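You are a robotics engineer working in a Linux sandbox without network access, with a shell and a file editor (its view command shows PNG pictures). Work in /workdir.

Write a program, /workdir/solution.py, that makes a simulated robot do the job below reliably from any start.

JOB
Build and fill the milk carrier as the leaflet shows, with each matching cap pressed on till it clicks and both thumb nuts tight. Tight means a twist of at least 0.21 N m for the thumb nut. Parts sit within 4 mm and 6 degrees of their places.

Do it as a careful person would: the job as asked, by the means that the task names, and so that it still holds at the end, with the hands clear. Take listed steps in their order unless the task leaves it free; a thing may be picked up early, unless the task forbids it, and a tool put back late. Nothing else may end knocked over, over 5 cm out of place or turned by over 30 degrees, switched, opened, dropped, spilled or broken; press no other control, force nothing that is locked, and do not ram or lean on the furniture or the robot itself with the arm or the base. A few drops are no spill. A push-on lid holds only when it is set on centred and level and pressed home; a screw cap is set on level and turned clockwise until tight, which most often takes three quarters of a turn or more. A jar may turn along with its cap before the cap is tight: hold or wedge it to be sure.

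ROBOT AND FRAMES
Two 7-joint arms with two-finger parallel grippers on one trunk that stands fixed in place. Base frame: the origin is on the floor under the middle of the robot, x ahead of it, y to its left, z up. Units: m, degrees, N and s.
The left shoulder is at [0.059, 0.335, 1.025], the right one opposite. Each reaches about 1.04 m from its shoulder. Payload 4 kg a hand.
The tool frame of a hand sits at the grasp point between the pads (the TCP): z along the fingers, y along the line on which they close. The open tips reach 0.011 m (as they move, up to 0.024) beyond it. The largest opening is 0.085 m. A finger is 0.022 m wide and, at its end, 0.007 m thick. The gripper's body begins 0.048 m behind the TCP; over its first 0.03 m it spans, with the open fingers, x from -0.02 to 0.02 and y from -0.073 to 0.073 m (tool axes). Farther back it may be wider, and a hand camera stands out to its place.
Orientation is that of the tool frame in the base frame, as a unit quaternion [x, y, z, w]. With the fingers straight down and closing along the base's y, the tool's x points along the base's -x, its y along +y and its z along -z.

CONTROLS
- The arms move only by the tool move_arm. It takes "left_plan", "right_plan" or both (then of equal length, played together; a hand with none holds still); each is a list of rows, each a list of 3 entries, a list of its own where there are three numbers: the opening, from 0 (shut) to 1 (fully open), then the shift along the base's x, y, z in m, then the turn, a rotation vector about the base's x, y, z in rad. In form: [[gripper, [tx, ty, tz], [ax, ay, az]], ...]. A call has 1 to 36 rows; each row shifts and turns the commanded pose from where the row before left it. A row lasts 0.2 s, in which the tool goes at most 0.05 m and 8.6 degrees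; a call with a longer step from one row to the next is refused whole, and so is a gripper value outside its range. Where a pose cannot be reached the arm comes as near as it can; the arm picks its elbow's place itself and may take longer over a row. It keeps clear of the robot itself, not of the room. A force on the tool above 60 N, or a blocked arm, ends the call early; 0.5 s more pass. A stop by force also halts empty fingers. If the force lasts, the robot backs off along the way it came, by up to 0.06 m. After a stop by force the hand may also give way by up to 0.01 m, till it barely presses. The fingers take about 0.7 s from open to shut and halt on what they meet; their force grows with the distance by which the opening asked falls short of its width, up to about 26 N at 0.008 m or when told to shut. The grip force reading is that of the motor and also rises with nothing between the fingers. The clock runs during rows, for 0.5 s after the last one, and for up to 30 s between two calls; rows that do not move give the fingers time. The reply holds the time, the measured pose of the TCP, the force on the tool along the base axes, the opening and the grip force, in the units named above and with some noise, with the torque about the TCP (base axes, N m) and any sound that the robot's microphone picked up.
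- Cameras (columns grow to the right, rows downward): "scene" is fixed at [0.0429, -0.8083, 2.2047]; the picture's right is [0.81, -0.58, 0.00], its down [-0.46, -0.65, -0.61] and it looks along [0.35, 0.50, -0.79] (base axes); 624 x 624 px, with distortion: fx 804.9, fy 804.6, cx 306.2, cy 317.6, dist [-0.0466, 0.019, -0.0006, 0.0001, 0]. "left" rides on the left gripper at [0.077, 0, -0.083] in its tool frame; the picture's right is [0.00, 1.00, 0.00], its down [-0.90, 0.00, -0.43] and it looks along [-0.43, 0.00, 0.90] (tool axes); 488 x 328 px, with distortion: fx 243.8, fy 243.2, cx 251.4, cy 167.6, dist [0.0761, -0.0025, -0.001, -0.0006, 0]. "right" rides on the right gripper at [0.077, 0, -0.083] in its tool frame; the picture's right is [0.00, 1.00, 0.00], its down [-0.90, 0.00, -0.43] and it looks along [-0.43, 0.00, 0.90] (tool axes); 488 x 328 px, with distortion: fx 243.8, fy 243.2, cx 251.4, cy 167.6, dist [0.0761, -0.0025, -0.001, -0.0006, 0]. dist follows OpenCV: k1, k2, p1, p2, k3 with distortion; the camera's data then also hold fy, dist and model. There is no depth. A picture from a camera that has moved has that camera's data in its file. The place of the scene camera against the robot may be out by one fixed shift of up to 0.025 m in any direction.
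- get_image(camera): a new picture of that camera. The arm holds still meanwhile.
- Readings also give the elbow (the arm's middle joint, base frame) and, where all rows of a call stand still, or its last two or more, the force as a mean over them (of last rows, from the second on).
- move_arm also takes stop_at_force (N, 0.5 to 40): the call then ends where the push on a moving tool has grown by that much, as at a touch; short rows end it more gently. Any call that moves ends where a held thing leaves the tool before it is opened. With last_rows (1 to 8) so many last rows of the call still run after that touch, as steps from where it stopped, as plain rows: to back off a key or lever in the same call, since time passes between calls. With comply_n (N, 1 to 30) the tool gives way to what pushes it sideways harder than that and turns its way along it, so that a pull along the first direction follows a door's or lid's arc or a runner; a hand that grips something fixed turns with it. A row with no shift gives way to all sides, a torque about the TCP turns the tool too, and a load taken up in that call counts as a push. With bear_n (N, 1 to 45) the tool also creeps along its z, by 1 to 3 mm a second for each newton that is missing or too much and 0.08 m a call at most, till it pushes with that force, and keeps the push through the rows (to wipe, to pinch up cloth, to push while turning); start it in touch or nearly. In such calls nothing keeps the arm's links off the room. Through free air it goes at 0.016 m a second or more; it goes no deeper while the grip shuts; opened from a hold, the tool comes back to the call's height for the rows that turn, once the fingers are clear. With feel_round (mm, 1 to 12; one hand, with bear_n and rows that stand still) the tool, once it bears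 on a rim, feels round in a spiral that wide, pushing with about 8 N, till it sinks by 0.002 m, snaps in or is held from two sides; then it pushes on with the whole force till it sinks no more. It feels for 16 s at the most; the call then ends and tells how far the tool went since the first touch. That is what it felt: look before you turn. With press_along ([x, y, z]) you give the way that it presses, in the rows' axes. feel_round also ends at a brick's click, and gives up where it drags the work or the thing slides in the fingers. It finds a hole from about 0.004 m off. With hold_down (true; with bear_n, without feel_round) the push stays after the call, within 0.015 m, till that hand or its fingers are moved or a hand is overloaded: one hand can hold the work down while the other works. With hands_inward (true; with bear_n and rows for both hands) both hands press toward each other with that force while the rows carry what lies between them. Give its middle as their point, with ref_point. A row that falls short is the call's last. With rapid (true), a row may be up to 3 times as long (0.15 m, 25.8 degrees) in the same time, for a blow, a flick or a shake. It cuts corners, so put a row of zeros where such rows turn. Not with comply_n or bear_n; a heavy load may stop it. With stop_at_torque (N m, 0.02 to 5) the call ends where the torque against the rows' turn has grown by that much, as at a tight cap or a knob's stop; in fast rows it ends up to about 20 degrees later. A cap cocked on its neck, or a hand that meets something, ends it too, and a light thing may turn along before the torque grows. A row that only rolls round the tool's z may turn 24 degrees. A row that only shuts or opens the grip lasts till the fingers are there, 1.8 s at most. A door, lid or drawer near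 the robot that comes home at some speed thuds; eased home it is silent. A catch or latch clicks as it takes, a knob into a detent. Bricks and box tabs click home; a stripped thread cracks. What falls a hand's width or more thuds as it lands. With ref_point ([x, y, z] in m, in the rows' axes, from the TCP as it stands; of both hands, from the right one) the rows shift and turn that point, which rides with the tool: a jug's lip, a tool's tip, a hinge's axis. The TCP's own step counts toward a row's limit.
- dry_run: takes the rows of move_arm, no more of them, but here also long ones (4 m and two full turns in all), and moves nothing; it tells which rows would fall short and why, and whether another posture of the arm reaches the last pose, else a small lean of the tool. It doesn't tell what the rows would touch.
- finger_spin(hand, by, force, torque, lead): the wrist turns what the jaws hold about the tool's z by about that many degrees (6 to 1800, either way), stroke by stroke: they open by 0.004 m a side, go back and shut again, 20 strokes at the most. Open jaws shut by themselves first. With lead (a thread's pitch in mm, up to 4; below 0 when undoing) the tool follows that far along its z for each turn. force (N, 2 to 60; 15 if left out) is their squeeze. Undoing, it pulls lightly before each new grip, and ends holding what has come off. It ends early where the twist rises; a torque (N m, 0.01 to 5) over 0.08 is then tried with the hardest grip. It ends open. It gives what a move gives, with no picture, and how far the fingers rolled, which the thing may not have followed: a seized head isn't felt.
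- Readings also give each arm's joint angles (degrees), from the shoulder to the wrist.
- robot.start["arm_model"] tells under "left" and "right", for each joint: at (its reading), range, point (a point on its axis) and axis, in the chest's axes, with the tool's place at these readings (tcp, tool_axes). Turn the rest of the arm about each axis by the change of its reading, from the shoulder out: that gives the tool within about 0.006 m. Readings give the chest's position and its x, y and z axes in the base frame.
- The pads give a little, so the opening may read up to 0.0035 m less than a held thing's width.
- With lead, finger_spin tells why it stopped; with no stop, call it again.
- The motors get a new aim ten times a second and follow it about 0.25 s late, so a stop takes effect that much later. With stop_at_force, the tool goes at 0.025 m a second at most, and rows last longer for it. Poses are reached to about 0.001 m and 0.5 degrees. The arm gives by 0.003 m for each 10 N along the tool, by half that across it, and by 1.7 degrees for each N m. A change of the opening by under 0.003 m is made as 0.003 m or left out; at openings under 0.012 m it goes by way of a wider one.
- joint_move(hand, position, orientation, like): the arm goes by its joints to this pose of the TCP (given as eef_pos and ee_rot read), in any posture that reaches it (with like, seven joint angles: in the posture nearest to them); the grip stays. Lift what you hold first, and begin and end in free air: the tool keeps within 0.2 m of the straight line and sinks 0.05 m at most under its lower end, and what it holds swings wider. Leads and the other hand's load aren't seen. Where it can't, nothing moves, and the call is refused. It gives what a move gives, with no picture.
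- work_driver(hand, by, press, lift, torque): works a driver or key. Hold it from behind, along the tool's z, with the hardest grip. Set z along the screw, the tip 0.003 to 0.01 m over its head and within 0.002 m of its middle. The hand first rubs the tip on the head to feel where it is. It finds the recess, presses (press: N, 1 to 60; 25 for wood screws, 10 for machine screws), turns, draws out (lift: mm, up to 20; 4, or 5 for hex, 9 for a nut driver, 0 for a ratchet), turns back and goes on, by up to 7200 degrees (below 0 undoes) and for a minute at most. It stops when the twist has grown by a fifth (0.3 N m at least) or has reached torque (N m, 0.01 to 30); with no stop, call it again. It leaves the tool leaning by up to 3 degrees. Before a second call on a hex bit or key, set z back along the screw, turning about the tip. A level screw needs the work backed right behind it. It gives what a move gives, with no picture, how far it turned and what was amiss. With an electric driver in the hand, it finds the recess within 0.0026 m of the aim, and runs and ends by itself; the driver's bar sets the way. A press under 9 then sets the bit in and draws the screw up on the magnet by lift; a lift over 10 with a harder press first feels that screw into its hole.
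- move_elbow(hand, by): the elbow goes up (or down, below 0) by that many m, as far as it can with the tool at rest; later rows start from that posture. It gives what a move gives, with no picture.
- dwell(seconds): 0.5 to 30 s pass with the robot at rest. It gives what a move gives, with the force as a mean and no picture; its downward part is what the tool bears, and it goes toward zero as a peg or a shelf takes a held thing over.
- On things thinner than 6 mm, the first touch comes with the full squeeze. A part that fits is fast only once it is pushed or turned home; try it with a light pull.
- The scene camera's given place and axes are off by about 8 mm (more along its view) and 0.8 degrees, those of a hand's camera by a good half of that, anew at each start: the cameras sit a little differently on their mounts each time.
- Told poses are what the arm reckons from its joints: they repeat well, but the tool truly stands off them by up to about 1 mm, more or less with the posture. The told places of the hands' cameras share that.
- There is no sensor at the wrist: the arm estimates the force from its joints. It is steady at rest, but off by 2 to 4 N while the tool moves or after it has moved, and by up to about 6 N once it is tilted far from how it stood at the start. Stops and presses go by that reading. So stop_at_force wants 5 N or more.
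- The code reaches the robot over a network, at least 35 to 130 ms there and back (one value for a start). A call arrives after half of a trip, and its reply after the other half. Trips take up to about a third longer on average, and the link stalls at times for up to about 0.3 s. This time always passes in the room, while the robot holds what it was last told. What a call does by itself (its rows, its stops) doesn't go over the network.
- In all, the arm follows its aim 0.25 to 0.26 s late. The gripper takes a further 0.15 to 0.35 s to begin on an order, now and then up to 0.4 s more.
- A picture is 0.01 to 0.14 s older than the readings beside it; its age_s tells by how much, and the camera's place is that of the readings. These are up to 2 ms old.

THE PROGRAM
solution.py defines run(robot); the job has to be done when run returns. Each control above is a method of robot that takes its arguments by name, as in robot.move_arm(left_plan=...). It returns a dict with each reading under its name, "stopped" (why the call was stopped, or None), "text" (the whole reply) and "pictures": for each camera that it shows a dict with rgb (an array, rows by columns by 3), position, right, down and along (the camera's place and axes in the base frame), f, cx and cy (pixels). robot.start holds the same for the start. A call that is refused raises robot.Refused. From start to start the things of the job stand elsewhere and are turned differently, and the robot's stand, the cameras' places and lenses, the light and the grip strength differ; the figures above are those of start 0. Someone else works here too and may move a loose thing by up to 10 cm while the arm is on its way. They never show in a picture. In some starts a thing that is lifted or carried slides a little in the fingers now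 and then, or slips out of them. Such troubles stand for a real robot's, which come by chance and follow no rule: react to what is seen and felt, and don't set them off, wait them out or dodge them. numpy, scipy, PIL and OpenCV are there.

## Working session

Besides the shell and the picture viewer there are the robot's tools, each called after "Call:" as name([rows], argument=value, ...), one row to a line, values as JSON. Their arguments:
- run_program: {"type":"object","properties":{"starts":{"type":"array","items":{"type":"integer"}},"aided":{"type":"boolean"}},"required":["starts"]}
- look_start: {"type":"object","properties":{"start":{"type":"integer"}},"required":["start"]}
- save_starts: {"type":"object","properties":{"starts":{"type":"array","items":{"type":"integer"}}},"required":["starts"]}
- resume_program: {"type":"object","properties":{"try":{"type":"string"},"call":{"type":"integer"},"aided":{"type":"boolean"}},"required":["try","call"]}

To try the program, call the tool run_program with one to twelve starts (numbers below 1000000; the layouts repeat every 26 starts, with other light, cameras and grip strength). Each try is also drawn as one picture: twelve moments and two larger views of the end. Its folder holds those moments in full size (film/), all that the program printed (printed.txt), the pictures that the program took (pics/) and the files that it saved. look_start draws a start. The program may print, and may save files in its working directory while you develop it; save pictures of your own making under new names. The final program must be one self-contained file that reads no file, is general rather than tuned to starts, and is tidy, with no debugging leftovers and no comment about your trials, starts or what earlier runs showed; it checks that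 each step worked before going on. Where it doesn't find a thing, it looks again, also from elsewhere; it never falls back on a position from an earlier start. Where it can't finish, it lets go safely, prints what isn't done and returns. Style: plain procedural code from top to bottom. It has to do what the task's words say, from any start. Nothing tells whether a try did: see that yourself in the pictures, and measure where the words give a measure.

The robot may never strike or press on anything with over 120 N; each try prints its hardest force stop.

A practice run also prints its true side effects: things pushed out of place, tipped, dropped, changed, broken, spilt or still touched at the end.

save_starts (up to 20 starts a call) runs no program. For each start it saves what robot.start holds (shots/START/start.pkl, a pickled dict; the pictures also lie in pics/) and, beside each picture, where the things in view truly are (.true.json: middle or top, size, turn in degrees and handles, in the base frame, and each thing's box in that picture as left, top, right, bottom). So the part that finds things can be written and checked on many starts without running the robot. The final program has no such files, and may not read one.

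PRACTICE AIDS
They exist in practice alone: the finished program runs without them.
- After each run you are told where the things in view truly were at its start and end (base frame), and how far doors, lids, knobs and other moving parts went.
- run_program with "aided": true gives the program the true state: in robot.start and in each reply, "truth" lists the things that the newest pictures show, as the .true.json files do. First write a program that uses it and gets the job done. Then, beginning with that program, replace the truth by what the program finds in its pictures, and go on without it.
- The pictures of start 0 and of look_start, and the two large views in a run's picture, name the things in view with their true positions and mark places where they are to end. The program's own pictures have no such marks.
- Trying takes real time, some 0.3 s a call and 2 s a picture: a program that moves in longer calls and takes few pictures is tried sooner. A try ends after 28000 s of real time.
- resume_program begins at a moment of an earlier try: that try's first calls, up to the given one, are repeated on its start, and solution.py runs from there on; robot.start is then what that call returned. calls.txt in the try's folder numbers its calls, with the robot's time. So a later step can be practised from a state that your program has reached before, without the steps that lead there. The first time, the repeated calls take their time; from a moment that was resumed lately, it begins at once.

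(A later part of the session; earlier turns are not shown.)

```bash
cd /workdir; cat src/a_base.py src/b_models.py
```

```text
"""Build the milk carrier, fill it, cap the bottles and screw the handle on.

Things are modelled as boxes and edges. Colours find them, their edges give their exact
places, and every move is checked against the boxes before it is made.
Lengths are in metres and angles in radians. A "frame" is a 4 x 4 pose. A "pose" of a hand is
(x, y, z, twist, lean about x, lean about y), where twist is the heading of its camera side.
"""
import itertools
from collections import namedtuple

import cv2
import numpy as np
from scipy.optimize import least_squares
from scipy.sparse import csr_matrix
from scipy.sparse.csgraph import dijkstra
from scipy.spatial import cKDTree
from scipy.spatial.transform import Rotation

DEG = np.pi / 180
TABLE = 0.74
SIDES = ("left", "right")
DOWN = np.diag([1.0, -1.0, -1.0, 1.0])
UP = np.array([0, 0, 1.0, 0, 0, 0])
NOTHING = np.zeros((0, 4, 4))
WIDEST = 0.085
WRIST, UPPER_ARM, FOREARM = 0.3097, 0.4208, 0.3143
CAMERA_AT = np.array([0.077, 0.0, -0.083])
CAMERA_AXES = np.array([[0, 1, 0], [-0.9027, 0, -0.4303], [-0.4303, 0, 0.9027]]).T

DICE = np.random.default_rng(1)
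STATE = {}   # the robot and its last reply
HANDS = {}   # for each hand: shoulder, aim, opening, camera mount, what it holds and how
THINGS = {}  # for each thing found: its kind and its frame


class Trouble(Exception):
    """A step could not be done."""


class Blocked(Trouble):
    """There is no clear way to a pose."""


class Dropped(Trouble):
    """A thing has left the fingers; the arguments are its name and the hand."""


# ---------------------------------------------------------------- geometry

def frame(x=0.0, y=0.0, z=0.0, yaw=0.0, tilt=(0.0, 0.0)):
    result = np.eye(4)
    result[:3, :3] = cv2.Rodrigues(np.array([0.0, 0.0, yaw]))[0] @ cv2.Rodrigues(np.array([*tilt, 0.0], float))[0]
    result[:3, 3] = x, y, z
    return result


def frames_at(turns, places=0.0):
    result = np.tile(np.eye(4), (len(turns), 1, 1))
    result[:, :3, :3], result[:, :3, 3] = turns.as_matrix(), places
    return result


def random_frames(places):
    return frames_at(Rotation.from_quat(DICE.normal(size=(len(places), 4))), places)


def placed(where, points):
    return np.asarray(points) @ where[:3, :3].T + where[:3, 3]


def yaw_of(where):
    return np.arctan2(where[1, 0], where[0, 0])


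def wrapped(angle, period=2 * np.pi):
    return (angle + period / 2) % period - period / 2


def unit(vectors):
    return vectors / (np.linalg.norm(vectors, axis=-1, keepdims=True) + 1e-12)


def box(x0, x1, y0, y1, z0, z1):
    """A box as a matrix whose columns are its three half axes and its middle."""
    result = np.diag([abs(x1 - x0) / 2, abs(y1 - y0) / 2, abs(z1 - z0) / 2, 1.0])
    result[:3, 3] = (x0 + x1) / 2, (y0 + y1) / 2, (z0 + z1) / 2
    return result


def beam(start, end, across):
    """A box from start to end with the half axis `across` and a third one of across[3]."""
    result = np.eye(4)
    along = (np.array(end) - start) / 2
    result[:3] = np.column_stack([along, across[:3], unit(np.cross(along, across[:3])) * across[3], along + start])
    return result


def cylinder(radius, z0, z1):
    return [frame(yaw=k * 45 * DEG) @ box(-0.96 * radius, 0.96 * radius, -0.4 * radius, 0.4 * radius, z0, z1)
            for k in range(4)]


def gaps(moving, fixed, far=0.03):
    """For each set of boxes in `moving`, its least distance from the `fixed` boxes, up to `far`."""
    result = np.full(len(moving), far)
    if not len(fixed):
        return result
    apart = np.abs(moving[:, :, None, :3, 3] - fixed[:, :3, 3])
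    apart -= np.abs(moving[:, :, None, :3, :3]).sum(-1) + np.abs(fixed[:, :3, :3]).sum(-1)
    k, i, j = np.nonzero(apart.max(-1) < far)
    a, b = moving[k, i, :3], fixed[j, :3]
    rows_a, rows_b = a[:, :, :3].transpose(0, 2, 1), b[:, :, :3].transpose(0, 2, 1)
    crossed = np.cross(unit(rows_a)[:, :, None], unit(rows_b)[:, None]).reshape(-1, 9, 3)
    axes = unit(np.concatenate([rows_a, rows_b, crossed + 1e-9], 1))
    gap = np.abs(axes @ (a - b)[:, :, 3:])[..., 0] - np.abs(axes @ a[:, :, :3]).sum(2) - np.abs(axes @ b[:, :, :3]).sum(2)
    np.minimum.at(result, k, gap.max(1))
    return result


def clear_of(points, boxes):
    """How far each point lies outside all the boxes."""
    result = np.ones(len(points))
    for each in boxes:
        result = np.minimum(result, (np.abs((points - each[:3, 3]) @ unit(each[:3, :3].T).T) - np.linalg.norm(each[:3, :3], axis=0)).max(1))
    return result


def lowest_of(boxes):
    return (boxes[..., 2, 3] - np.abs(boxes[..., 2, :3]).sum(-1)).min(-1)


def hidden(eye, points, boxes, slack=0.0015):
    """Which points a box hides from the eye."""
    if not len(boxes):
        return np.zeros(len(points), bool)
    inverse = np.linalg.inv(boxes)
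    start = inverse[:, :3, :3] @ eye + inverse[:, :3, 3]
    step = np.einsum("bij,pj->pbi", inverse[:, :3, :3], points - eye) + 1e-12
    near, far = (-np.sign(step) - start) / step, (np.sign(step) - start) / step
    through = np.minimum(far.min(2), 1) - np.maximum(near.max(2), 0)
    return through.max(1) * np.linalg.norm(points - eye, axis=1) > slack


# ---------------------------------------------------------------- the hands

def tip_of(opening):
    """How far the finger tips reach beyond the TCP."""
    return np.sqrt(0.0602 ** 2 - (opening / 2 - 0.0047) ** 2) - 0.0358


def hand_boxes(opening):
    tip, half, swing = tip_of(opening), opening / 2, 0.8 * (1 - opening / WIDEST) - 0.119
    boxes = [box(-0.02, 0.02, -0.045, 0.045, -0.08, -0.048), box(-0.0375, 0.0375, -0.044, 0.044, -0.14, -0.075),
             box(-0.056, -0.03, -0.025, 0.025, -0.118, -0.08), box(0.03, 0.1, -0.016, 0.016, -0.118, -0.08),
             box(-0.047, 0.083, -0.047, 0.047, -0.175, -0.133), box(-0.046, 0.046, -0.046, 0.046, -0.36, -0.175)]
    for s in (-1, 1):
        knuckle = np.array([0, s * (0.0306 + 0.0317 * np.cos(swing)), -0.083 + 0.0317 * np.sin(swing)])
        boxes += [box(-0.011, 0.011, s * half, s * (half + 0.008), tip - 0.038, tip),
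                  box(-0.009, 0.009, s * half, s * (half + 0.0145), tip - 0.038, tip - 0.008),
                  box(-0.0195, 0.0195, s * (half + 0.001), s * (half + 0.031), tip - 0.06, tip - 0.038),
                  beam([0, s * (half + 0.025), tip - 0.048], knuckle, [0.0195, 0, 0, 0.0075]),
                  box(-0.0195, 0.0195, s * 0.03, knuckle[1] + s * 0.0075, -0.095, knuckle[2] + 0.007)]
    return np.array(boxes)


def frames_of(poses):
    poses = np.atleast_2d(poses)
    turn = Rotation.from_rotvec(poses[:, 3:4] * [0, 0, 1]) * Rotation.from_rotvec(poses[:, [4, 5, 5]] * [1, 1, 0])
    return frames_at(turn, poses[:, :3]) @ DOWN


def frame_of(pose):
    return frames_of(pose)[0]


def azimuth(side, point):
    away = np.asarray(point)[..., :2] - HANDS[side]["shoulder"][:2]
    return np.arctan2(away[..., 1], away[..., 0])


def poses_of(side, frames, twist_near=None):
    """The poses for tool frames, with the twist that keeps the last joint nearest to its middle."""
    frames = np.reshape(frames, (-1, 4, 4))
    turn = Rotation.from_matrix((frames @ DOWN)[:, :3, :3])
    near = azimuth(side, frames[:, :3, 3] - WRIST * frames[:, :3, 2]) if twist_near is None else twist_near
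    twist = near + wrapped(2 * np.arctan2(*turn.as_quat().T[2:]) - near)
    lean = (Rotation.from_rotvec(-twist[:, None] * [0, 0, 1]) * turn).as_rotvec()
    return np.column_stack([frames[:, :3, 3], twist, lean[:, :2]])


def pose_of(side, where, twist_near=None):
    return poses_of(side, where, twist_near)[0]


def other(side):
    return SIDES[side == "left"]


def parking(side):
    heading = HANDS[side]["heading"]
    return np.array([*(HANDS[side]["shoulder"][:2] + 0.41 * np.array([np.cos(heading), np.sin(heading)])), 1.04, heading, 0, 0])


def limits(side, poses):
    """With the elbow on top, the margins of the wrist's distance from the shoulder and from the parked hand, of the upper arm's rise and of the wrist's three joints."""
    poses = np.atleast_2d(poses)
    frames = frames_of(poses)
    across, along = frames[:, :3, 0], frames[:, :3, 2]
    wrist = frames[:, :3, 3] - WRIST * along
    line = wrist - HANDS[side]["shoulder"]
    distance = np.linalg.norm(line, axis=1)
    line = unit(line)
    cosine = np.clip((distance ** 2 + FOREARM ** 2 - UPPER_ARM ** 2) / (2 * distance * FOREARM), -1, 1)[:, None]
    sine, top = np.sqrt(1 - cosine ** 2), unit([0, 0, 1] - line * line[:, 2:])
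    forearm = cosine * line - sine * top
    bend = np.arccos(np.clip((forearm * along).sum(1), -1, 1))
    wring = np.arctan2((np.cross(line, top) * along).sum(1), -((sine * line + cosine * top) * along).sum(1))
    rough = poses[:, 3] - azimuth(side, wrist)
    roll = rough + wrapped(np.arctan2((np.cross(across, forearm) * along).sum(1), (across * forearm).sum(1)) - rough)
    upper = distance[:, None] * line - FOREARM * forearm
    rise = np.arctan2(upper[:, 2], (upper[:, :2] * unit(line[:, :2])).sum(1))
    parked = np.linalg.norm(wrist[:, :2] - parking(other(side))[:2], axis=1)
    angles = np.array([83 * DEG - rise, 135 * DEG - np.abs(wring), 113 * DEG - bend, bend - 18 * DEG, 167 * DEG - np.abs(roll)])
    return np.vstack([0.727 - distance, distance - 0.35, parked - 0.24, 0.2 * angles])


def reach(side, poses):
    """How far inside the arm's easy reach the poses lie; below zero they lie outside it."""
    return limits(side, poses).min(0)


def between(poses, step=0.045, turn=8 * DEG):
    """The poses after the first one, with as many put between them as the steps need."""
    result = []
    for a, b in zip(poses[:-1], poses[1:]):
        count = int(max(1, np.ceil(np.linalg.norm((b - a)[:3]) / step - 1e-6), np.ceil(np.linalg.norm((b - a)[3:]) / turn - 1e-6)))
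        while count > 1 and turned(np.linspace(a, b, count + 1)).max() > turn:
            count += 1
        result.extend(np.linspace(a, b, count + 1)[1:])
    return np.array(result)


def gone(poses):
    """The length of the way up to each pose, with turns counted as the way of a point on a part's rim."""
    return np.concatenate([[0], np.cumsum(np.linalg.norm(np.diff(poses, axis=0) * [1, 1, 1, 0.15, 0.15, 0.15], axis=1))])


def evenly(poses, step):
    """Poses at even steps along the way through these, after the first one, starting and ending gently."""
    way = gone(poses)
    times = np.linspace(0, 1, int(way[-1] / step) + 4)
    speeds = np.minimum(np.minimum(times[1:], 1 - times[:-1]) * len(times), 3)
    return np.column_stack([np.interp(np.cumsum(speeds) / speeds.sum() * way[-1], way, values) for values in np.transpose(poses)])


def turns(poses):
    axes = frames_of(poses)[:, :3, :3]
    return Rotation.from_matrix(axes[1:] @ axes[:-1].transpose(0, 2, 1)).as_rotvec()


def turned(poses):
    return np.linalg.norm(turns(poses), axis=1)


def tool(side):
    """The tool frame as the arm last read it."""
    return frames_at(Rotation.from_quat([reading(side, "ee_rot")]), reading(side, "eef_pos"))[0]


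def reading(side, name):
    return np.array(STATE["reply"][side + "_" + name], float)


def read_pose(side):
    roll = HANDS[side]["roll sign"] * reading(side, "joint angles")[6] * DEG
    where = tool(side)
    return pose_of(side, where, azimuth(side, where[:3, 3] - WRIST * where[:3, 2]) + roll)


def linkage(side, angles):
    """For each set of joint angles: the tool's frame, a point on each joint's axis, and these axes."""
    start = STATE["robot"].start
    model, points, axes = start["arm_model"][side], [], []
    where = frames_at(Rotation.from_matrix([np.transpose(start["chest axes"])]), start["chest position"])
    for point, axis, turn in zip(np.array(model["point"]), unit(np.array(model["axis"])), (angles - model["at"]).T * DEG):
        where = where @ frames_at(Rotation.from_rotvec(np.outer(turn, axis)), point)
        points.append(where[:, :3, 3])
        axes.append(where[:, :3, :3] @ axis)
        where = where @ frame(*-point)
    return where @ frames_at(Rotation.from_matrix([np.transpose(model["tool_axes"])]), model["tcp"]), np.stack(points, 1), np.stack(axes, 1)


def stepped(side, angles, goal, swing=0.0):
    """The joint angles after the least change that brings the tool to the goal, as the arm itself would make it, and a swing of the elbow."""
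    where, points, axes = linkage(side, angles)
    rates = np.concatenate([np.cross(axes, where[:, None, :3, 3] - points), axes], 2).transpose(0, 2, 1)
    rates = np.concatenate([rates, np.linalg.svd(rates)[2][:, 6:]], 1)
    turn = Rotation.from_matrix(goal[:3, :3] @ where[:, :3, :3].transpose(0, 2, 1)).as_rotvec()
    error = np.column_stack([(goal - where)[:, :3, 3], turn, swing * np.sign(np.linalg.det(rates))])
    return angles + np.clip(np.linalg.pinv(rates) @ error[..., None] / DEG, -30, 30)[..., 0]


def begin(robot):
    STATE.clear()
    THINGS.clear()
    STATE.update(robot=robot, reply=robot.start, clicks=0, misses=0)
    for side in SIDES:
        model = robot.start["arm_model"][side]
        HANDS[side] = {"shoulder": linkage(side, reading(side, "joint angles")[None])[1][0, 1],
                       "roll sign": -np.sign(np.dot(model["axis"][6], model["tool_axes"][2])),
                       "opening": WIDEST, "mount": np.zeros(6), "holds": None, "hold": None, "grip": np.eye(4)}
        HANDS[side]["aim"] = read_pose(side)
        HANDS[side]["heading"] = azimuth(side, HANDS[side]["aim"])


def rows_for(side, path):
    """The arm takes rows to four decimals, so they are rounded in such a way that the errors don't add up."""
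    grip = float(np.clip(HANDS[side]["opening"] / WIDEST, 0, 1))
    sums = np.hstack([path[:, :3], np.cumsum(np.vstack([np.zeros(3), turns(path)]), axis=0)])
    return [[grip, row[:3], row[3:]] for row in np.diff(sums.round(4), axis=0).round(4).tolist()]


def take_reply(reply):
    STATE["reply"] = reply
    STATE["clicks"] += "snap" in str(reply.get("heard"))
    for side, hand in HANDS.items():
        if hand["holds"]:
            THINGS[hand["holds"]]["at"] = tool(side) @ hand["grip"]
    return reply


def play(paths, **options):
    """Lead each hand along its path of poses. Returns why the arms were stopped, or None."""
    plans = {side: rows_for(side, path) for side, path in paths.items()}
    for first in range(0, max(map(len, plans.values())), 36):
        stopped = take_reply(STATE["robot"].move_arm(**{side + "_plan": rows[first:first + 36] for side, rows in plans.items()}, **options))["stopped"]
        if stopped:
            break
    for side, path in paths.items():
        error = pose_of(side, tool(side), path[-1, 3]) - path[-1]
        if not stopped and "bear_n" not in options and (np.abs(error).max() > 0.04 or np.linalg.norm(error[:3]) > 0.007):
            stopped = "fell short"
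        if stopped and "row's line" in stopped:
            line = np.vstack([path[0], between(path, 0.0002, 0.2 * DEG)])
            HANDS[side]["aim"] = line[np.argmin(np.linalg.norm((line - path[-1] - error) * [1, 1, 1, 0.03, 0.03, 0.03], axis=1))]
        else:
< truncated lines 347-361 >
.../ green), log(green / blue) and log brightness, against the table's grey.
COLOURS = {"grey": (-0.07, 0.07, -0.09, 0.09, -1.0, 0.55), "white": (-0.13, 0.12, -0.2, 0.15, 0.08, 9),
           "wood": (0.1, 0.36, 0.2, 0.5, -0.9, 9), "brown": (0.18, 0.45, 0.05, 0.3, -1.2, 0.3),
           "red": (0.42, 9, -0.15, 0.42, -1.6, 9), "green": (-9, -0.2, 0.12, 9, -1.2, 9),
           "olive": (-0.3, -0.03, 0.1, 0.5, -1.3, 0.5), "blue": (-9, -0.22, -9, -0.1, -1.2, 9),
           "yellow": (-0.1, 0.42, 0.55, 9, -0.6, 9), "cream": (-0.15, 0.3, 0.25, 9, 0.35, 9),
           "brass": (0, 0.5, 0.62, 9, -1.4, 9), "dark": (-9, 9, -9, 9, -9, -0.35), "dull": (-0.1, 0.1, -0.12, 0.16, -1.2, 0.6)}


def colours(*names):
    return sum(2 ** list(COLOURS).index(name) for name in names)


def circle(radius, x=0.0, y=0.0, count=24):
    angles = np.arange(count) * 2 * np.pi / count
    return np.column_stack([x + radius * np.cos(angles), y + radius * np.sin(angles)])


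def oblong(half_x, half_y, x=0.0, y=0.0, corner=0.0):
    cut = [(half_x, half_y - corner), (half_x - corner, half_y)] if corner else [(half_x, half_y)]
    half = np.array(cut + [(-a, b) for a, b in cut[::-1]])
    return np.vstack([half, -half]) + [x, y]


def prism(outline, low, high, upright=False, ends=(0, 1), sides=True, spacing=0.004, shortest=0.0):
    """Points on the edges of a prism over a counter-clockwise outline; an upright one lies in the x-z plane.

    Each row holds the point, the edge's direction, the normals of its two faces and their widths.
    """
    outline = np.column_stack([outline, np.zeros(len(outline))])
    steps = np.roll(outline, -1, 0) - outline
    lengths, up = np.linalg.norm(steps, axis=1), np.array([0, 0, 1.0])
    normals = np.cross(unit(steps), up)
    lines = []
    for i, start in enumerate(outline):
        if lengths[i] > shortest:
            lines += [(start + up * (low, high)[end], steps[i], up * (2 * end - 1), normals[i],
                       np.ptp(outline @ normals[i]), high - low) for end in ends]
        if sides:
            lines.append((start + up * low, up * (high - low), normals[i - 1], normals[i], lengths[i - 1], lengths[i]))
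    rows = []
    for start, step, first, second, *widths in lines:
        count = max(1, int(np.linalg.norm(step) / spacing))
        rows += [[*(start + step * (k + 0.5) / count), *unit(step), *first, *second, *widths] for k in range(count)]
    rows = np.array(rows)
    if upright:
        rows[:, :12] = (rows[:, :12].reshape(-1, 4, 3)[:, :, [0, 2, 1]] * [1, -1, 1]).reshape(-1, 12)
    return rows


def ring(radius, height, count=12):
    return prism(circle(radius, count=count), height - 0.005, height, ends=(1,), sides=False)


def probes(*groups):
    """Points with the colours expected there, from (colours, points in plan, height).

    Colours below zero are ones that must not be there. Each group counts alike. The first point is the key one.
    On round things, x points to the camera.
    """
    return np.array([[x, y, z, tint, 1 / len(plan) / len(groups)] for tint, plan, z in groups for x, y in plan])


def kind(boxes, edges, samples=None, height=TABLE, symmetry=0):
    """`height` is that of its frame on the table, `symmetry` the turn after which it looks the same, 0 for round things."""
    edges = np.vstack(edges)
    return {"boxes": np.array(boxes), "edges": edges, "probes": samples, "height": height, "symmetry": symmetry,
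            "radius": np.linalg.norm(edges[:, :2], axis=1).max()}


def cross_edges(places, y0, y1, z, count):
    """Short edges across a board at these places on each side of its middle, closely sampled so that they weigh against its long ones."""
    return np.array([[s * x, y, z, 0, 1, 0, 0, 0, 1, 0, 0, -1, 1, 1]
                     for x in places for s in (-1, 1) for y in np.linspace(y0 + 0.0015, y1 - 0.0015, count)])


def board(length, thickness, height, slots=(), top=()):
    """A plain board, with slots given as (left, right, mouth, end) and with the places of the short edges across its top."""
    edges = [prism(oblong(length / 2, thickness / 2), 0, height), cross_edges([length / 2, *top], -thickness / 2, thickness / 2, height, 9)]
    for left, right, mouth, end in slots:
        slot = prism(oblong((right - left) / 2, abs(end - mouth) / 2, (left + right) / 2, (mouth + end) / 2)[::-1], -thickness / 2, thickness / 2, True, sides=False, spacing=0.002)
        edges[0] = edges[0][(np.abs(edges[0][:, 2] - mouth) > 1e-4) | (edges[0][:, 0] < left) | (edges[0][:, 0] > right)]
        edges.append(slot[np.abs(slot[:, 2] - mouth) > 0.003])
    return kind([box(-length / 2, length / 2, -thickness / 2, thickness / 2, 0, height)], edges, symmetry=np.pi)


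def end_board():
    boxes = [box(-0.083, 0.083, -0.005, 0.005, 0, 0.079), box(-0.0242, 0.0242, -0.005, 0.005, 0.079, 0.16)]
    half = [(0.083, 0), (0.083, 0.079), (0.0242, 0.166)]
    edges = [prism(half + [(-x, z) for x, z in half[::-1]], -0.005, 0.005, True)]
    edges[0] = edges[0][(edges[0][:, 2] < 0.162) | (np.abs(edges[0][:, 0]) > 0.011)]
    for s in (-1, 1):
        boxes += [beam([s * 0.0623, 0, 0.065], [s * 0.0038, 0, 0.152], [0, 0.005, 0, 0.025]),
                  box(s * 0.01, s * 0.0242, -0.005, 0.005, 0.16, 0.166), box(s * 0.0285, s * 0.0515, -0.005, 0.005, -0.012, 0),
                  box(s * 0.0075, s * 0.063, 0.005, 0.011, 0, 0.071), box(s * 0.075, s * 0.083, 0.005, 0.011, 0, 0.071)]
        edges.append(prism(oblong(0.0277, 0.003, s * 0.0353, 0.008), 0, 0.071, ends=(1,), sides=False, shortest=0.01))
    edges += [cross_edges([x], -0.005, 0.005, z, 7) for x, z in ((0.01, 0.1603), (0.0101, 0.1633), (0.0242, 0.165), (0.083, 0.0783))]
    edges += [cross_edges([0.0831], -0.005, 0.011, 0.0005, 9), cross_edges([0.008, 0.063, 0.0757, 0.0815], 0.006, 0.011, 0.071, 4)]
    return kind(boxes, edges, height=TABLE + 0.012, symmetry=2 * np.pi)


def bore(radius, low, high, count=8):
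    """The rims of a round hole, as far as they can be seen from its two ends."""
    return prism(circle(radius, count=count)[::-1], low, high, sides=False)


def disc(radius, tint, boxes, edges):
    return kind(boxes, edges, probes((tint, circle(0.65 * radius, count=8), 0.016), (colours("dull"), circle(radius + 0.016, count=12), 0.007)))


def patch(places, heights, depth):
    return list(itertools.product(places, (-depth, depth), heights))


def pad_strips():
    """The light strips on the sides of the shut pads, with x toward the wrist and z toward the camera."""
    edges = np.vstack([prism(oblong(0.017, 0.0025, -0.0037, s * 0.00323), 0, 0.011, ends=(1,), sides=False, spacing=0.0015) for s in (-1, 1)])
    edges[:, 9:] = 0, 0, -1, 1, 1
    return kind([box(-0.024, 0.01, -0.005, 0.005, 0, 0.001)], [edges], symmetry=np.pi)


GREY, WHITE, WOOD, BLUE, OLIVE = map(colours, ("grey", "white", "wood", "blue", "olive"))
PAINT = colours("red", "green")
MORTISES = [(x, y) for x in (-0.04, 0.04) for y in (-0.091, 0.091)]
ROD, ROD_TOP = 0.108, 0.193
SHEET, PADS = frame(tilt=(0, 30 * DEG)), frame(tilt=(0, 90 * DEG))
KINDS = {
    "floor": kind([box(-0.088, 0.088, -0.124, 0.124, -0.016, 0)]
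                  + [box(-0.003, 0.003, y - 0.003, y + 0.003, 0, ROD_TOP) for y in (-ROD, ROD)],
                  [prism(oblong(0.088, 0.124, corner=0.01), -0.016, 0, ends=(1,), sides=False, shortest=0.02, spacing=0.005)]
                  + [prism(oblong(0.0125, 0.0056, *at)[::-1], -0.016, 0, ends=(1,), sides=False) for at in MORTISES],
                  probes((WOOD, np.vstack([[0, 0], oblong(0.078, 0.114, corner=0.05), oblong(0.078, 0.114)]), 0),
                         (-WOOD, oblong(0.1, 0.136, corner=0.05), -0.008), (colours("dark"), MORTISES, 0)),
                  TABLE + 0.016, np.pi),
    "rack": kind([box(-0.1, 0.1, -0.089, 0.182, 0, 0.018)],
                 [prism(oblong(0.1, 0.1355, y=0.0465), 0, 0.018, ends=(1,), sides=False, spacing=0.006)],
                 probes((colours("wood", "brown"), [(0, 0)] + [(x, y) for x in (-0.02, 0.02) for y in (0.11, 0.158)], 0.06),
                        (OLIVE, [(x, y) for x in (0, -0.07, 0.07) for y in (0.036, 0.07)], 0.07),
                        (WOOD, [(x, y) for x in (-0.092, 0.092) for y in (-0.08, -0.04, 0.02, 0.06)], 0.02),
                        (GREY, [(x, y) for x in (-0.118, 0.118) for y in (-0.07, 0, 0.06)] + [(-0.06, -0.1), (0.06, -0.1)], 0.01)),
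                 symmetry=2 * np.pi),
    "table": kind([box(-0.4, 0.8, 0, 0.2, 0, 1.0), box(0, 0.8, -1.2, 0, -0.05, -0.001)],
                  [prism([(0, 0), (0, -0.8), (0.001, -0.001), (0.5, 0)], -0.001, 0, ends=(1,), sides=False, spacing=0.012)],
                  probes((GREY, [(0.025, -0.025), (0.15, -0.025), (0.3, -0.025), (0.45, -0.025)], 0),
                         (GREY, [(0.015, -0.1 * k) for k in range(1, 9)], 0),
                         (-GREY, [(0.1 * k, 0.012) for k in range(5)], 0),
                         (-GREY, [(-0.015, -0.1 * k) for k in range(1, 9)], 0)), symmetry=2 * np.pi),
    "leaflet": kind([SHEET @ box(0, 0.004, -0.21, 0.21, 0, 0.3)],
                    [prism([(0, 0.21), (0, -0.21), (0.001, -0.21), (0.001, 0.21)], 0, 0.001, ends=(1,), sides=False, shortest=0.1, spacing=0.008)],
                    probes((WHITE, [(0.007, 0.05 * k) for k in (0, -4, -3, -2, -1, 1, 2, 3, 4)], 0.012),
                           (GREY, [(-0.012, 0.05 * k) for k in range(-4, 5)], 0),
                           (WHITE, [(0.03, -0.203), (0.03, 0.203)], 0.052), (GREY, [(0.02, -0.225), (0.02, 0.225)], 0.035)),
                    symmetry=2 * np.pi),
    "pads": pad_strips(),
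    "end board": end_board(),
    "long divider": board(0.171, 0.012, 0.06, [(x - 0.0035, x + 0.0035, 0.06, 0.03) for x in (-0.018, 0.018)], (0.013, 0.023)),
    "side board": board(0.171, 0.008, 0.07),
    "short divider": board(0.128, 0.006, 0.06, [(-0.0065, 0.0065, 0, 0.03)]),
    "block": kind([box(-0.026, 0.026, -0.0115, 0.0115, 0, 0.098), box(-0.006, 0.006, -0.006, 0.006, 0.098, 0.104)],
                  [prism(circle(0.004, count=16) + np.repeat(oblong(0.0228, 0.0087), 4, 0), 0.001, 0.099, ends=()),
                   prism(oblong(0.0267, 0.0126, corner=0.003), 0.001, 0.099, sides=False, spacing=0.002, shortest=0.01), ring(0.0085, 0.104, 20)],
                  probes((BLUE, np.vstack([[0, 0], oblong(0.02, 0.007)]), 0.04), (BLUE, oblong(0.02, 0.007), 0.099), (WHITE, [(0, 0)], 0.104),
                         (-BLUE, oblong(0.036, 0.022, corner=0.015), 0.11)), symmetry=np.pi),
    "bottle": kind(cylinder(0.027, 0, 0.1) + cylinder(0.022, 0.1, 0.116) + cylinder(0.0165, 0.116, 0.14),
                   [ring(0.0166, 0.1396, 36), prism(circle(0.0271), 0.043, 0.084, spacing=0.006), prism(circle(0.0268), 0.001, 0.04, ends=(0,), sides=False)],
                   probes((PAINT, [(0.026, 0), (0.023, -0.013), (0.023, 0.013)], 0.052), (PAINT, [(0.026, 0), (0.017, -0.019), (0.017, 0.019)], 0.075),
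                          (-PAINT, [(0.027, 0)], 0.015), (-PAINT, [(0.025, 0), (0, -0.034), (0, 0.034)], 0.1),
                          (WHITE | GREY, circle(0.012, count=6), 0.14), (WHITE, circle(0.012, count=6), 0.14))),
    "cap": disc(0.02, PAINT, cylinder(0.02, 0, 0.016), [prism(circle(0.02), 0, 0.016), bore(0.0175, 0, 0.014, 24)[::2]]),
    "nut": disc(0.014, colours("yellow", "cream"), cylinder(0.014, 0.006, 0.016) + cylinder(0.007, 0, 0.006),
                [prism(circle(0.014), 0.006, 0.016), prism(circle(0.007, count=16), 0, 0.006, ends=(0,)), bore(0.0035, 0, 0.016)]),
    "bar": kind([box(-0.12, 0.12, -0.0085, 0.0085, 0, 0.016)],
                [prism(oblong(0.12, 0.0085), 0, 0.016)] + [bore(0.004, 0, 0.016, 16) + np.eye(14)[0] * x for x in (-ROD, ROD)],
                probes((colours("brown"), [(0.023 * k, 0) for k in (0, -5, -4, -3, -2, -1, 1, 2, 3, 4, 5)], 0.014),
                       (colours("dull"), [(x, y) for x in (-0.09, 0, 0.09) for y in (-0.022, 0.022)], 0.008),
                       (colours("dull"), [(-0.132, 0), (0.132, 0)], 0.008)), symmetry=np.pi),
}
# For each part, colours (below zero: ones that must not show) and points at its skin that have them. The lettering tells which way up a side board is.
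DYES = {"end board": [(-GREY, patch((-0.06, 0, 0.06), (0.01, 0.04, 0.08), 0.005) + patch((0,), (0.115, 0.15), 0.005))],
        "long divider": [(-GREY, patch((-0.08, -0.04, 0, 0.04, 0.08), (0.005, 0.055), 0.005))],
        "side board": [(OLIVE, patch((-0.08, -0.04, 0, 0.04, 0.08), (0.005, 0.065), 0.003)), (-OLIVE, patch(np.arange(-5.5, 6) / 100, (0.029,), 0.004))],
        "short divider": [(-GREY, patch((-0.058, -0.02, 0.02, 0.058), (0.005, 0.055), 0.002))],
        "bar": [(-GREY, patch(np.linspace(-0.115, 0.115, 9), (0.003, 0.013), 0.005))],
        "block": [(BLUE, patch((-0.022, 0.022), (0.004, 0.035, 0.065, 0.096), 0.009)), (-BLUE, patch((-0.004, 0.004), (0.102,), 0.004))],
        "bottle": [(PAINT, [(x, y, z) for x, y in circle(0.026, count=12) for z in (0.048, 0.079)])],
        "cap": [(PAINT, [(x, y, z) for x, y in circle(0.017, count=8) for z in (0.003, 0.013)])],
        "nut": [(colours("yellow", "cream", "brass"), [(x, y, z) for x, y in circle(0.0115, count=8) for z in (0.008, 0.014)])]}
# The boards in the rack: name, kind and the place of each one's foot.
RACK = [("short divider 1", "short divider", -0.068, 0.005), ("short divider 2", "short divider", -0.036, 0.005),
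        ("long divider", "long divider", 0.0, 0.005), ("side board 1", "side board", 0.036, 0.005),
        ("side board 2", "side board", 0.07, 0.005), ("end board 1", "end board", 0.11, 0.018), ("end board 2", "end board", 0.158, 0.018)]
PLAIN = ("long divider", "side board", "short divider", "bar")
LOOSE = {"block": 2, "bottle": 4, "bar": 1, "cap": 4, "nut": 2}


def add_thing(name, of_kind, where, on=None):
    THINGS[name] = {"kind": of_kind, "at": where, "on": on, "doubts": 0}


def named(of_kind):
    return sorted(name for name, thing in THINGS.items() if thing["kind"] == of_kind)


def members(name):
    """A thing and the parts that it carries, as the rack and the floor do."""
    return [name] + [part for part, thing in THINGS.items() if thing["on"] == name]


def loose_things():
    held = [hand["holds"] for hand in HANDS.values()]
    return [name for name, thing in THINGS.items() if thing["kind"] in LOOSE and not thing["on"] and name not in held]


def is_astray(name):
    """Whether a part is neither in the rack or the carrier nor upright on the table."""
    where = THINGS[name]["at"]
    return not THINGS[name]["on"] and (where[2, 2] < 0.998 or where[2, 3] > model_of(name)["height"] + 0.003)


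def set_frame(name, where):
    shift = where @ np.linalg.inv(THINGS[name]["at"])
    for part in members(name):
        THINGS[part]["at"] = shift @ THINGS[part]["at"]


def model_of(name):
    return KINDS[THINGS[name]["kind"]]


def boxes_of(names):
    return np.concatenate([NOTHING] + [THINGS[name]["at"] @ model_of(name)["boxes"] for name in names])


def boxes_but(*names):
    return boxes_of([name for name in THINGS if name not in names])
```

```bash
cd /workdir; tail -14 src/a_base.py; cat src/d_plan.py
```

```text
            line = np.vstack([path[0], between(path, 0.0002, 0.2 * DEG)])
            HANDS[side]["aim"] = line[np.argmin(np.linalg.norm((line - path[-1] - error) * [1, 1, 1, 0.03, 0.03, 0.03], axis=1))]
        else:
            HANDS[side]["aim"] = read_pose(side) if stopped or "bear_n" in options else path[-1]
    return stopped


def move(side, *poses, step=0.045, turn=8 * DEG, rest=0, opening=None, **options):
    """Go through the poses in straight lines and rest for some rows. Returns why the arm was stopped, or None."""
    hand = HANDS[side]
    if opening is not None:
        hand["opening"] = opening
    path = np.array([hand["aim"], *between([hand["aim"], *poses], step, turn)])
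    return play({side: np.concatenate([path, np.tile(path[-1], (rest if poses else max(rest, 1), 1))])}, **options)


# ---------------------------------------------------------------- planning

# A way to hold a thing: its width between the pads, the room left on each side of it, the height of the finger tips on it,
# the places along it, the hand's leans and its turns against the thing, how far it is lifted straight up,
# the frame on the thing in which all this is measured, and how awkward the hold is.
Hold = namedtuple("Hold", "width spare height places leans turns lift face cost", defaults=((0,), range(-40, 46, 5), (0,), 0.012, np.eye(4), 0.0))
HOLDS = {"end board": [Hold(0.01, 0.004, height, (-0.034, -0.029, -0.024, 0.024, 0.029, 0.034), range(-30, 31, 3), (0, 180), 0.024, cost=cost)
                       for height, cost in ((0.112, 0), (0.124, 0.002), (0.133, 0.009))],
         "long divider": [Hold(0.012, 0.004, 0.037, (-0.045, -0.012, -0.006, 0, 0.006, 0.012, 0.045), range(-30, 31, 3), lift=0.022)],
         "side board": [Hold(0.008, 0.004, 0.04, np.arange(-0.04, 0.041, 0.01), lift=0.022)],
         "short divider": [Hold(0.006, 0.003, 0.03, (-0.03, -0.024, 0.024, 0.03), lift=0.022)],
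         "block": [Hold(0.026, 0.006, 0.074), Hold(0.053, 0.005, 0.078, turns=(90,))],
         "bottle": [Hold(0.033, 0.007, 0.121)],
         "cap": [Hold(0.04, 0.007, 0.002)],
         "nut": [Hold(0.028, 0.007, 0.002)],
         "bar": [Hold(0.017, 0.004, 0.002, np.arange(-0.06, 0.061, 0.02))],
         "floor": [Hold(0.006, 0.01, ROD_TOP - 0.022, turns=(0, 30, -30))]}
# The parts by which a thing that has fallen over can be pinched, and along which of its axes.
PINCHES = {of_kind: [(KINDS[of_kind]["boxes"][0], axis) for axis in "yz"] for of_kind in PLAIN}
PINCHES.update({"end board": [(box(-0.04, 0.04, -0.005, 0.005, 0.079, 0.16), "y"), (box(-0.083, 0.083, -0.005, 0.011, 0, 0.071), "y"),
                              (box(-0.063, 0.063, 0.005, 0.011, 0, 0.071), "z")]
                + [(box(x - 0.0115, x + 0.0115, -0.005, 0.005, -0.026, 0), "x") for x in (-0.04, 0.04)],
                "block": [(box(-0.0265, 0.0265, -0.013, 0.013, 0, 0.098), axis) for axis in "yx"],
                "bottle": [(box(-0.009, 0.009, -0.027, 0.027, 0.02, 0.09), "y")],
                "cap": [(box(-0.009, 0.009, -0.02, 0.02, 0, 0.016), "y"), (box(-0.02, 0.02, -0.009, 0.009, 0, 0.016), "z")],
                "nut": [(box(-0.009, 0.009, -0.014, 0.014, 0.006, 0.016), "y"), (box(-0.014, 0.014, -0.007, 0.007, 0, 0.016), "z")]})
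CRUISE, HOVER, RAKE = TABLE + 0.16, 0.04, 0.07


def obstacles(side):
    """The boxes of the things that a hand doesn't hold, and of the other hand."""
    idle = HANDS[other(side)]
    return np.concatenate([boxes_but(HANDS[side]["holds"]), frame_of(idle["aim"]) @ hand_boxes(idle["opening"])])


def outline_of(side):
    """The boxes of a hand and of what it holds, in its tool frame."""
    hand = HANDS[side]
    if not hand["holds"]:
        return hand_boxes(hand["opening"])
    return np.concatenate([hand_boxes(hand["hold"].width), hand["grip"] @ model_of(hand["holds"])["boxes"]])


def room(poses, outline, fixed, far=0.03):
    poses = np.atleast_2d(poses)
    return np.concatenate([[]] + [gaps(frames_of(poses[first:first + 200])[:, None] @ outline, fixed, far) for first in range(0, len(poses), 200)])


def lowest(poses, outline):
    return lowest_of(frames_of(poses)[:, None] @ outline)


def within_reach(side, pose, margin=0.012):
    """The pose, leaned and shifted sideways as little as it takes to bring it well within reach."""
    steps = np.diag([0.01, 0.01, 0, 0, 2 * DEG, 2 * DEG])
    for _ in range(60):
        trials = pose + np.vstack([np.zeros(6), steps, -steps])
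        best = np.argmax(np.minimum(limits(side, trials) - margin, 0).sum(0))
        if best == 0:
            break
        pose = trials[best]
    return pose


def strain(side, path, outline, fixed):
    """By how much a path leaves the arm's reach or comes nearer to things than its ends make it; and the same if it is to get clear of them before it goes sideways."""
    poses = np.vstack([path[0], between(path, 0.012, 4 * DEG)])
    free, inside = room(poses, outline, fixed, 0.02), reach(side, poses)
    gain = 0.04 * gone(poses * [1, 1, 1, 0.3, 0.3, 0.3]) + np.outer([0, 0.4], gone(poses * (1 - UP)))
    needed = np.minimum(np.minimum(free[0] + gain, free[-1] + gain[:, -1:] - gain), 0.02) - 0.002
    return np.maximum(needed - free, 0) + np.maximum(min(inside[0], inside[-1], 0) - 0.001 - inside, 0)


def route(side, goal):
    """The corners of a way to the goal: up above the loose things, across and down again."""
    def cost_of(via):
        return (strain(side, [start, *via, goal], outline, fixed) * [[5], [1]]).sum()

    start, outline, fixed = HANDS[side]["aim"], outline_of(side), obstacles(side)
    corners = np.array([start, (start + goal) / 2, goal])
    if (np.linalg.norm((goal - start)[:2]) < 0.04 or lowest(corners, outline).min() > CRUISE) and cost_of([]) < 0.001:
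        return [goal]
    best, least = None, np.inf
    for height in CRUISE + np.array([0, 0.045, 0.075, 0.11, 0.15]):
        via = corners
        for _ in range(2):
            via = np.array([within_reach(side, pose + UP * max(0, height - low)) for pose, low in zip(via, lowest(via, outline))])
        cost = cost_of(via)
        if cost < least:
            best, least = via, cost
        if least < 0.001:
            break
    for attempt in range(400):
        if least < 0.001 + 0.00005 * attempt:
            break
        via = best + DICE.normal(size=(3, 6)) * [0.02, 0.02, 0.02, 0.15, 0.06, 0.06] * DICE.choice([0, 0, 0.3, 1, 2.5], (3, 1))
        cost = cost_of(via) + 5 * np.maximum(CRUISE - 0.005 - lowest(via[1], outline)[0], 0)
        if cost < least:
            best, least = via, cost
    if strain(side, [start, *best, goal], outline, fixed)[0].max() > 0.004:
        raise Blocked("no clear way for the " + side + " hand")
    return [*best, goal]


def lowered(poses, outline, fixed, needed):
    """The poses at the least heights at which they have the room needed, and how far that is above their heights over the bare table."""
    poses = poses + UP * (TABLE + needed - lowest(poses, outline))[:, None]
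    blocked, rise = np.flatnonzero(room(poses, outline, fixed, needed.max()) < needed), np.zeros(len(poses))
    rise[blocked] = 0.32
    for step in 0.32 / 2 ** np.arange(1, 7):
        rise[blocked] -= step * (room(poses[blocked] + UP * (rise[blocked, None] - step), outline, fixed, needed.max()) >= needed[blocked])
    return poses + UP * rise[:, None], rise


def hazard(places, rise):
    """How badly a thing would fare if it slipped there: worse from high up, worse on top of others, worst near the table's edge."""
    inside = placed(np.linalg.inv(THINGS["table"]["at"]), places)[:, 0]
    return 1 + 4 * (rise > 0) + rise / 0.04 + (np.maximum(0.11 - inside, 0) / 0.022) ** 2


def cheapest(places, costs, first, last):
    """The numbers of the nodes on the cheapest way through a grid with these places and costs per length; None if there is none."""
    number = np.arange(costs.size).reshape(costs.shape)
    pairs = [(number[1:], number[:-1]), (number[:, 1:], number[:, :-1]), (number[1:, 1:], number[:-1, :-1]), (number[1:, :-1], number[:-1, 1:])]
    a, b = (np.concatenate([pair[k].ravel() for pair in pairs]) for k in (0, 1))
    weights = np.linalg.norm(places[a] - places[b], axis=1) * (costs.flat[a] + costs.flat[b])
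    before = dijkstra(csr_matrix((weights + 1e-9, (a, b)), (costs.size,) * 2), False, last, True)[1]
    nodes = [first]
    while nodes[-1] not in (last, -9999):
        nodes.append(before[nodes[-1]])
    return nodes if nodes[-1] == last else None


def low_route(side, goal):
    """Poses that lead a loaded hand to the goal as low as is clear, and where it can over the open table; None if there are none."""
    start, outline, fixed = HANDS[side]["aim"], outline_of(side), obstacles(side)
    across = np.array([*unit(np.cross(UP[:3], (goal - start)[:3])), 0, 0, 0])
    grid = np.vstack([start, between([start, goal], 0.02, 6 * DEG)])[:, None] + np.arange(-12, 13)[:, None] * 0.02 * across
    poses, ends = grid.reshape(-1, 6), np.array([start, goal])
    away = np.linalg.norm((poses[:, None] - ends) * [1, 1, 0, 0.1, 0.1, 0.1], axis=2)
    margin = 0.023 + 0.1 * model_of(HANDS[side]["holds"])["radius"]
    poses, rise = lowered(poses, outline, fixed, np.minimum((room(ends, outline, fixed) - 0.001 + 0.3 * away).min(1), margin))
    costs = hazard((frames_of(poses) @ HANDS[side]["grip"])[:, :3, 3], rise) + np.maximum(0.01 - reach(side, poses), 0) * 1000
    nodes = cheapest(poses[:, :3], np.where(rise < 0.32, costs, np.inf).reshape(grid.shape[:2]), 12, len(poses) - 13)
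    if nodes is None:
        return None
    path = np.vstack([start, poses[nodes], goal])
    path[2:-2, :2] = (path[1:-3, :2] + 2 * path[2:-2, :2] + path[3:-1, :2]) / 4
    way = gone(path * [1, 1, 0, 1, 1, 1])
    path[1:-1, 2] = (path[:, 2] - 5 * np.maximum(np.abs(way[1:-1, None] - way) - 0.015, 0)).max(1)
    path[2:-2] = [pose if reach(side, pose)[0] > 0.002 else within_reach(side, pose, 0.003) for pose in path[2:-2]]
    return path if strain(side, path, outline, fixed)[0].max() < 0.006 else None


def tips_at(where, lean, opening):
    """The tool frame with the finger tips at this frame's origin, pointing down and leaning toward its x."""
    return where @ frame(tilt=(0, -lean)) @ DOWN @ frame(z=-tip_of(opening))


def grips_of(hold, leans=None):
    """Tool frames in the thing's own frame, and how awkward each is."""
    frames, costs = [], []
    for turn, place, lean in itertools.product(hold.turns, hold.places, np.array(hold.leans if leans is None else leans) * DEG):
        tips = hold.height + (0.011 if hold.height < 0.01 else 0.004) * abs(np.sin(lean))
        frames.append(tips_at(hold.face @ frame(place, 0, tips, turn * DEG), lean, hold.width))
        costs.append(0.006 * abs(lean - 5 * DEG) + 0.04 * abs(place) + 0.003 * (turn == 90) + hold.cost)
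    return np.array(frames), np.array(costs) + DICE.normal(size=len(costs)) * 0.001 * min(STATE["misses"], 3)


def odd_holds(of_kind):
    """Holds from all sides and at several depths on the parts by which a thing can be pinched."""
    holds, leans, heart = [], np.arange(-45, 46, 15), KINDS[of_kind]["boxes"][:, :3, 3].mean(0)
    for (part, axis), quarter in itertools.product(PINCHES[of_kind], range(4)):
        face = {"x": frame(yaw=90 * DEG), "y": frame(), "z": frame(tilt=(90 * DEG, 0))}[axis] @ frame(tilt=(0, quarter * 90 * DEG))
        long, half, high = np.abs(face[:3, :3].T @ part[:3, :3]).sum(1)
        face[:3, 3] = part[:3, 3] - high * face[:3, 2]
        depths = [depth for depth in (0.024, 0.012, 2 * high - 0.002, 2 * high - 0.0035) if depth <= min(0.024, 2 * high + 0.007)]
        places = np.linspace(0.006 - long, long - 0.006, 2 * int(np.ceil(long / 0.022)) + 1) if long > 0.016 else [0]
        for depth, place, turn in itertools.product(depths, places, (0, 180)):
            cost = 0.002 + 0.04 * np.linalg.norm(part[:3, 3] - heart) + 0.00003 / min(depth, 2 * high)
            hold = Hold(2 * half, min(0.004, WIDEST / 2 - half), 2 * high - depth, [place], leans[np.abs(leans) < (20 if depth < 0.011 else 50)], [turn], 0.02, face, cost)
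            clear = gaps(grips_of(hold)[0][:, None] @ hand_boxes(hold.width + 0.004), KINDS[of_kind]["boxes"]) > 0.0012
            holds += [hold._replace(leans=hold.leans[clear])] * int(clear.any())
    return holds


def turns_of(of_kind):
    """The turns about the upright after which a thing looks the same."""
    step = KINDS[of_kind]["symmetry"] or 15 * DEG
    return np.array([frame(yaw=yaw) for yaw in np.arange(0, 2 * np.pi - 0.01, step)])


def backed(where, distance):
    """Tool frames drawn back along their fingers."""
    return where @ frame(z=-distance)


def rate(side, hold, paths, release, fixed):
    """How well a hand can follow each path of tool frames with the thing, and open and draw back at its frame number `release`."""
    width, spare = hold[:2]
    shape = paths.shape[:-3]
    paths = paths.reshape(-1, *paths.shape[-3:])
    frames = np.concatenate([paths, paths[:, [release]], backed(paths[:, [release]], 0.02), backed(paths[:, [release]], HOVER)], 1)
    poses = poses_of(side, frames).reshape(len(paths), -1, 6)
    inside = reach(side, poses.reshape(-1, 6)).reshape(len(paths), -1).min(1) - (np.ptp(poses[..., 3], axis=1) > np.pi)
    merit, good = np.full(len(paths), -np.inf), np.flatnonzero(inside > 0)
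    if len(good):
        free = np.minimum(room(poses[good, :-3].reshape(-1, 6), hand_boxes(width), fixed, 0.01).reshape(len(good), -1).min(1),
                          room(poses[good, -3:].reshape(-1, 6), hand_boxes(width + 2 * spare), fixed, 0.01).reshape(len(good), -1).min(1))
        roll = np.abs(poses[good, 0, 3] - azimuth(side, poses[good, 0]))
        merit[good] = np.where(free > 0.0015, np.minimum(free, 0.007) + 0.25 * np.minimum(inside[good], 0.02) - 0.0006 * roll, -np.inf)
    return merit.reshape(shape)


def plan(of_kind, where, ways, fixed, leans=None, holds=None):
    """The best hand and grip to take a thing and lead it along one of the ways (lists of its frames); None if there is none."""
    same, best = turns_of(of_kind), None
    ways = np.concatenate([np.array(way) @ same[:, None] for way in ways])
    for side, hold in itertools.product(STATE["sides"], holds or HOLDS[of_kind]):
        grips, costs = grips_of(hold, leans)
        starts = np.array([where, frame(z=hold.lift) @ where]) @ same[:, None]
        taking = rate(side, hold, starts @ grips[:, None, None], 0, fixed)
        useful = np.flatnonzero(np.isfinite(taking.max(1)))
        if len(useful):
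            giving = rate(side, hold, ways @ grips[useful, None, None], -1, fixed)
            merit = taking[useful].max(1) + giving.max(1) - costs[useful]
            i = np.argmax(merit)
            if merit[i] > (best["merit"] if best else -np.inf):
                turn = same[np.argmax(taking[useful[i]])]
                best = {"merit": merit[i], "side": side, "hold": hold, "grip": turn @ grips[useful[i]],
                        "way": ways[np.argmax(giving[i])] @ np.linalg.inv(turn)}
    return best


def grasps(of_kind, where, fixed, holds, sides):
    """The grips by which these hands can take a thing there or leave it there, best first; with no place given, all of them."""
    found = []
    for side, hold in itertools.product(sides, holds):
        grips, costs = grips_of(hold)
        grips = turns_of(of_kind)[:, None] @ grips
        ease = np.zeros(grips.shape[:2]) if where is None else rate(side, hold, np.array([where, frame(z=hold.lift) @ where]) @ grips[:, :, None], 0, fixed)
        found += [{"merit": ease[i, j] - costs[j], "side": side, "hold": hold, "grip": grips[i, j]} for i, j in np.argwhere(np.isfinite(ease))]
    return sorted(found, key=lambda grasp: -grasp["merit"])


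def swept_by(grasp):
    """The boxes that a hand fills as it comes wide open to a thing in the other hand, shuts on it and leaves it, in the thing's frame."""
    shut, wide = hand_boxes(grasp["hold"].width), hand_boxes(opened_for(grasp["hold"]))
    return grasp["grip"] @ np.concatenate([shut, wide, frame(z=-HOVER / 2) @ wide, frame(z=-HOVER) @ wide])


def opened_for(hold):
    return min(hold.width + 0.02, WIDEST)


def meeting_costs(frames, giver, taker, start):
    """How awkward and how hazardous it is to pass a thing at each of the frames; infinite where the arms can't."""
    wrists = {grasp["side"]: backed(frames @ grasp["grip"], WRIST)[:, :3, 3] for grasp in (giver, taker)}
    good = ((wrists["left"] - wrists["right"])[:, 1] > 0.28) & (np.minimum(*wrists.values()) > [0.25, -9, TABLE + 0.06]).all(1)
    costs = hazard(frames[:, :3, 3], 2 * (frames[:, 2, 3] - TABLE))
    for grasp, first, weight in ((giver, pose_of(giver["side"], start @ giver["grip"]), 10), (taker, parking(taker["side"]), 3)):
        poses, drawn = (poses_of(grasp["side"], backed(frames @ grasp["grip"], distance)) for distance in (0, HOVER))
        inside = np.minimum(reach(grasp["side"], poses), reach(grasp["side"], drawn))
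        good &= inside > 0.025
        costs += weight * np.linalg.norm((poses - first) * [1, 1, 1, 0.15, 0.15, 0.15], axis=1) - 60 * np.minimum(inside, 0.06)
    return np.where(good, costs, np.inf)


def meeting_place(giver, taker, start, fixed):
    """A frame for a thing, low over the table and not far from its start, at which both hands can hold it; None if there is none."""
    frames = random_frames(DICE.uniform([0.4, -0.5, TABLE + 0.05], [0.85, 0.5, TABLE + 0.32], (40000, 3)))
    boxes = np.concatenate([swept_by(giver), swept_by(taker)])
    for spread in (0.03, 0.02, 0.02, 0.01, 0):
        costs = meeting_costs(frames, giver, taker, start)
        clear = (where for where in frames[np.argsort(costs)[:min(np.isfinite(costs).sum(), 400)]] if gaps((where @ boxes)[None], fixed)[0] > 0.025)
        best = list(itertools.islice(clear, 6))
        if not best or not spread:
            return best[0] if best else None
        frames = np.array(best + [moved(where, DICE.normal(size=6) * spread * np.repeat([1, 5], 3)) for where in best * 50])


def plan_passes(giver, start, stages, fixed):
    """Grips, one from each stage, by which a held thing is passed from hand to hand, each with the frame at which the hands meet; None if there are none."""
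    if not stages:
        return []
    takers = [taker for taker in stages[0] if taker["side"] != giver["side"]]
    takers = [takers[i] for i in sorted(DICE.permutation(len(takers))[:600])]
    takers = (taker for taker in takers if gaps(swept_by(taker)[None], swept_by(giver), 0.003)[0] > 0.0025)
    for taker in itertools.islice(takers, 0, 12, 4):
        meeting = meeting_place(giver, taker, start, fixed)
        rest = None if meeting is None else plan_passes(taker, meeting, stages[1:], fixed)
        if rest is not None:
            return [dict(taker, meeting=meeting), *rest]
    return None


def plan_seating(of_kind, where, seats, floor, fixed):
    """A plan that brings a part to one of the seats. A nut needs an upright hand, to be turned."""
    ways = [floor @ np.array(way) for seat in seats for way in ways_to(of_kind, seat)]
    return plan(of_kind, where, ways, fixed, (0,) if of_kind == "nut" else None)


def ways_to(of_kind, seat):
    """The ways by which a part goes to its seat, as frames on the carrier's floor."""
    if of_kind == "end board":
        return [[seat @ frame(0, 0.02, 0.055), seat @ frame(z=0.028), seat]]
    if of_kind in ("long divider", "side board"):
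        inward = frame(-0.45 * seat[0, 3], 0, 0.1)
        return [[inward @ seat @ frame(yaw=yaw), seat @ frame(z=0.094), seat] for yaw in (-28 * DEG, 28 * DEG)]
    return [[seat @ frame(z={"cap": 0.055, "bar": 0.05, "nut": 0.028}.get(of_kind, 0.094)), seat]]


BOTTLE_SEATS = [(x, y, "red" if x * y > 0 else "green") for x in (-0.0355, 0.0355) for y in (0.0505, -0.0505)]
SEATS = {"end board": [frame(0, -0.091), frame(0, 0.091, yaw=np.pi)],
         "long divider": [frame(yaw=90 * DEG)],
         "side board": [frame(x, yaw=90 * DEG) for x in (0.069, -0.069)],
         "short divider": [frame(0, y) for y in (-0.018, 0.018)],
         "block": [frame(x) for x in (0.0355, -0.0355)],
         "bottle": [frame(x, y) for x, y, _ in BOTTLE_SEATS],
         "cap": [frame(x, y, 0.128) for x, y, _ in BOTTLE_SEATS],
         "bar": [frame(z=0.16, yaw=90 * DEG)],
         "nut": [frame(0, y, 0.1815) for y in (-ROD, ROD)]}
```

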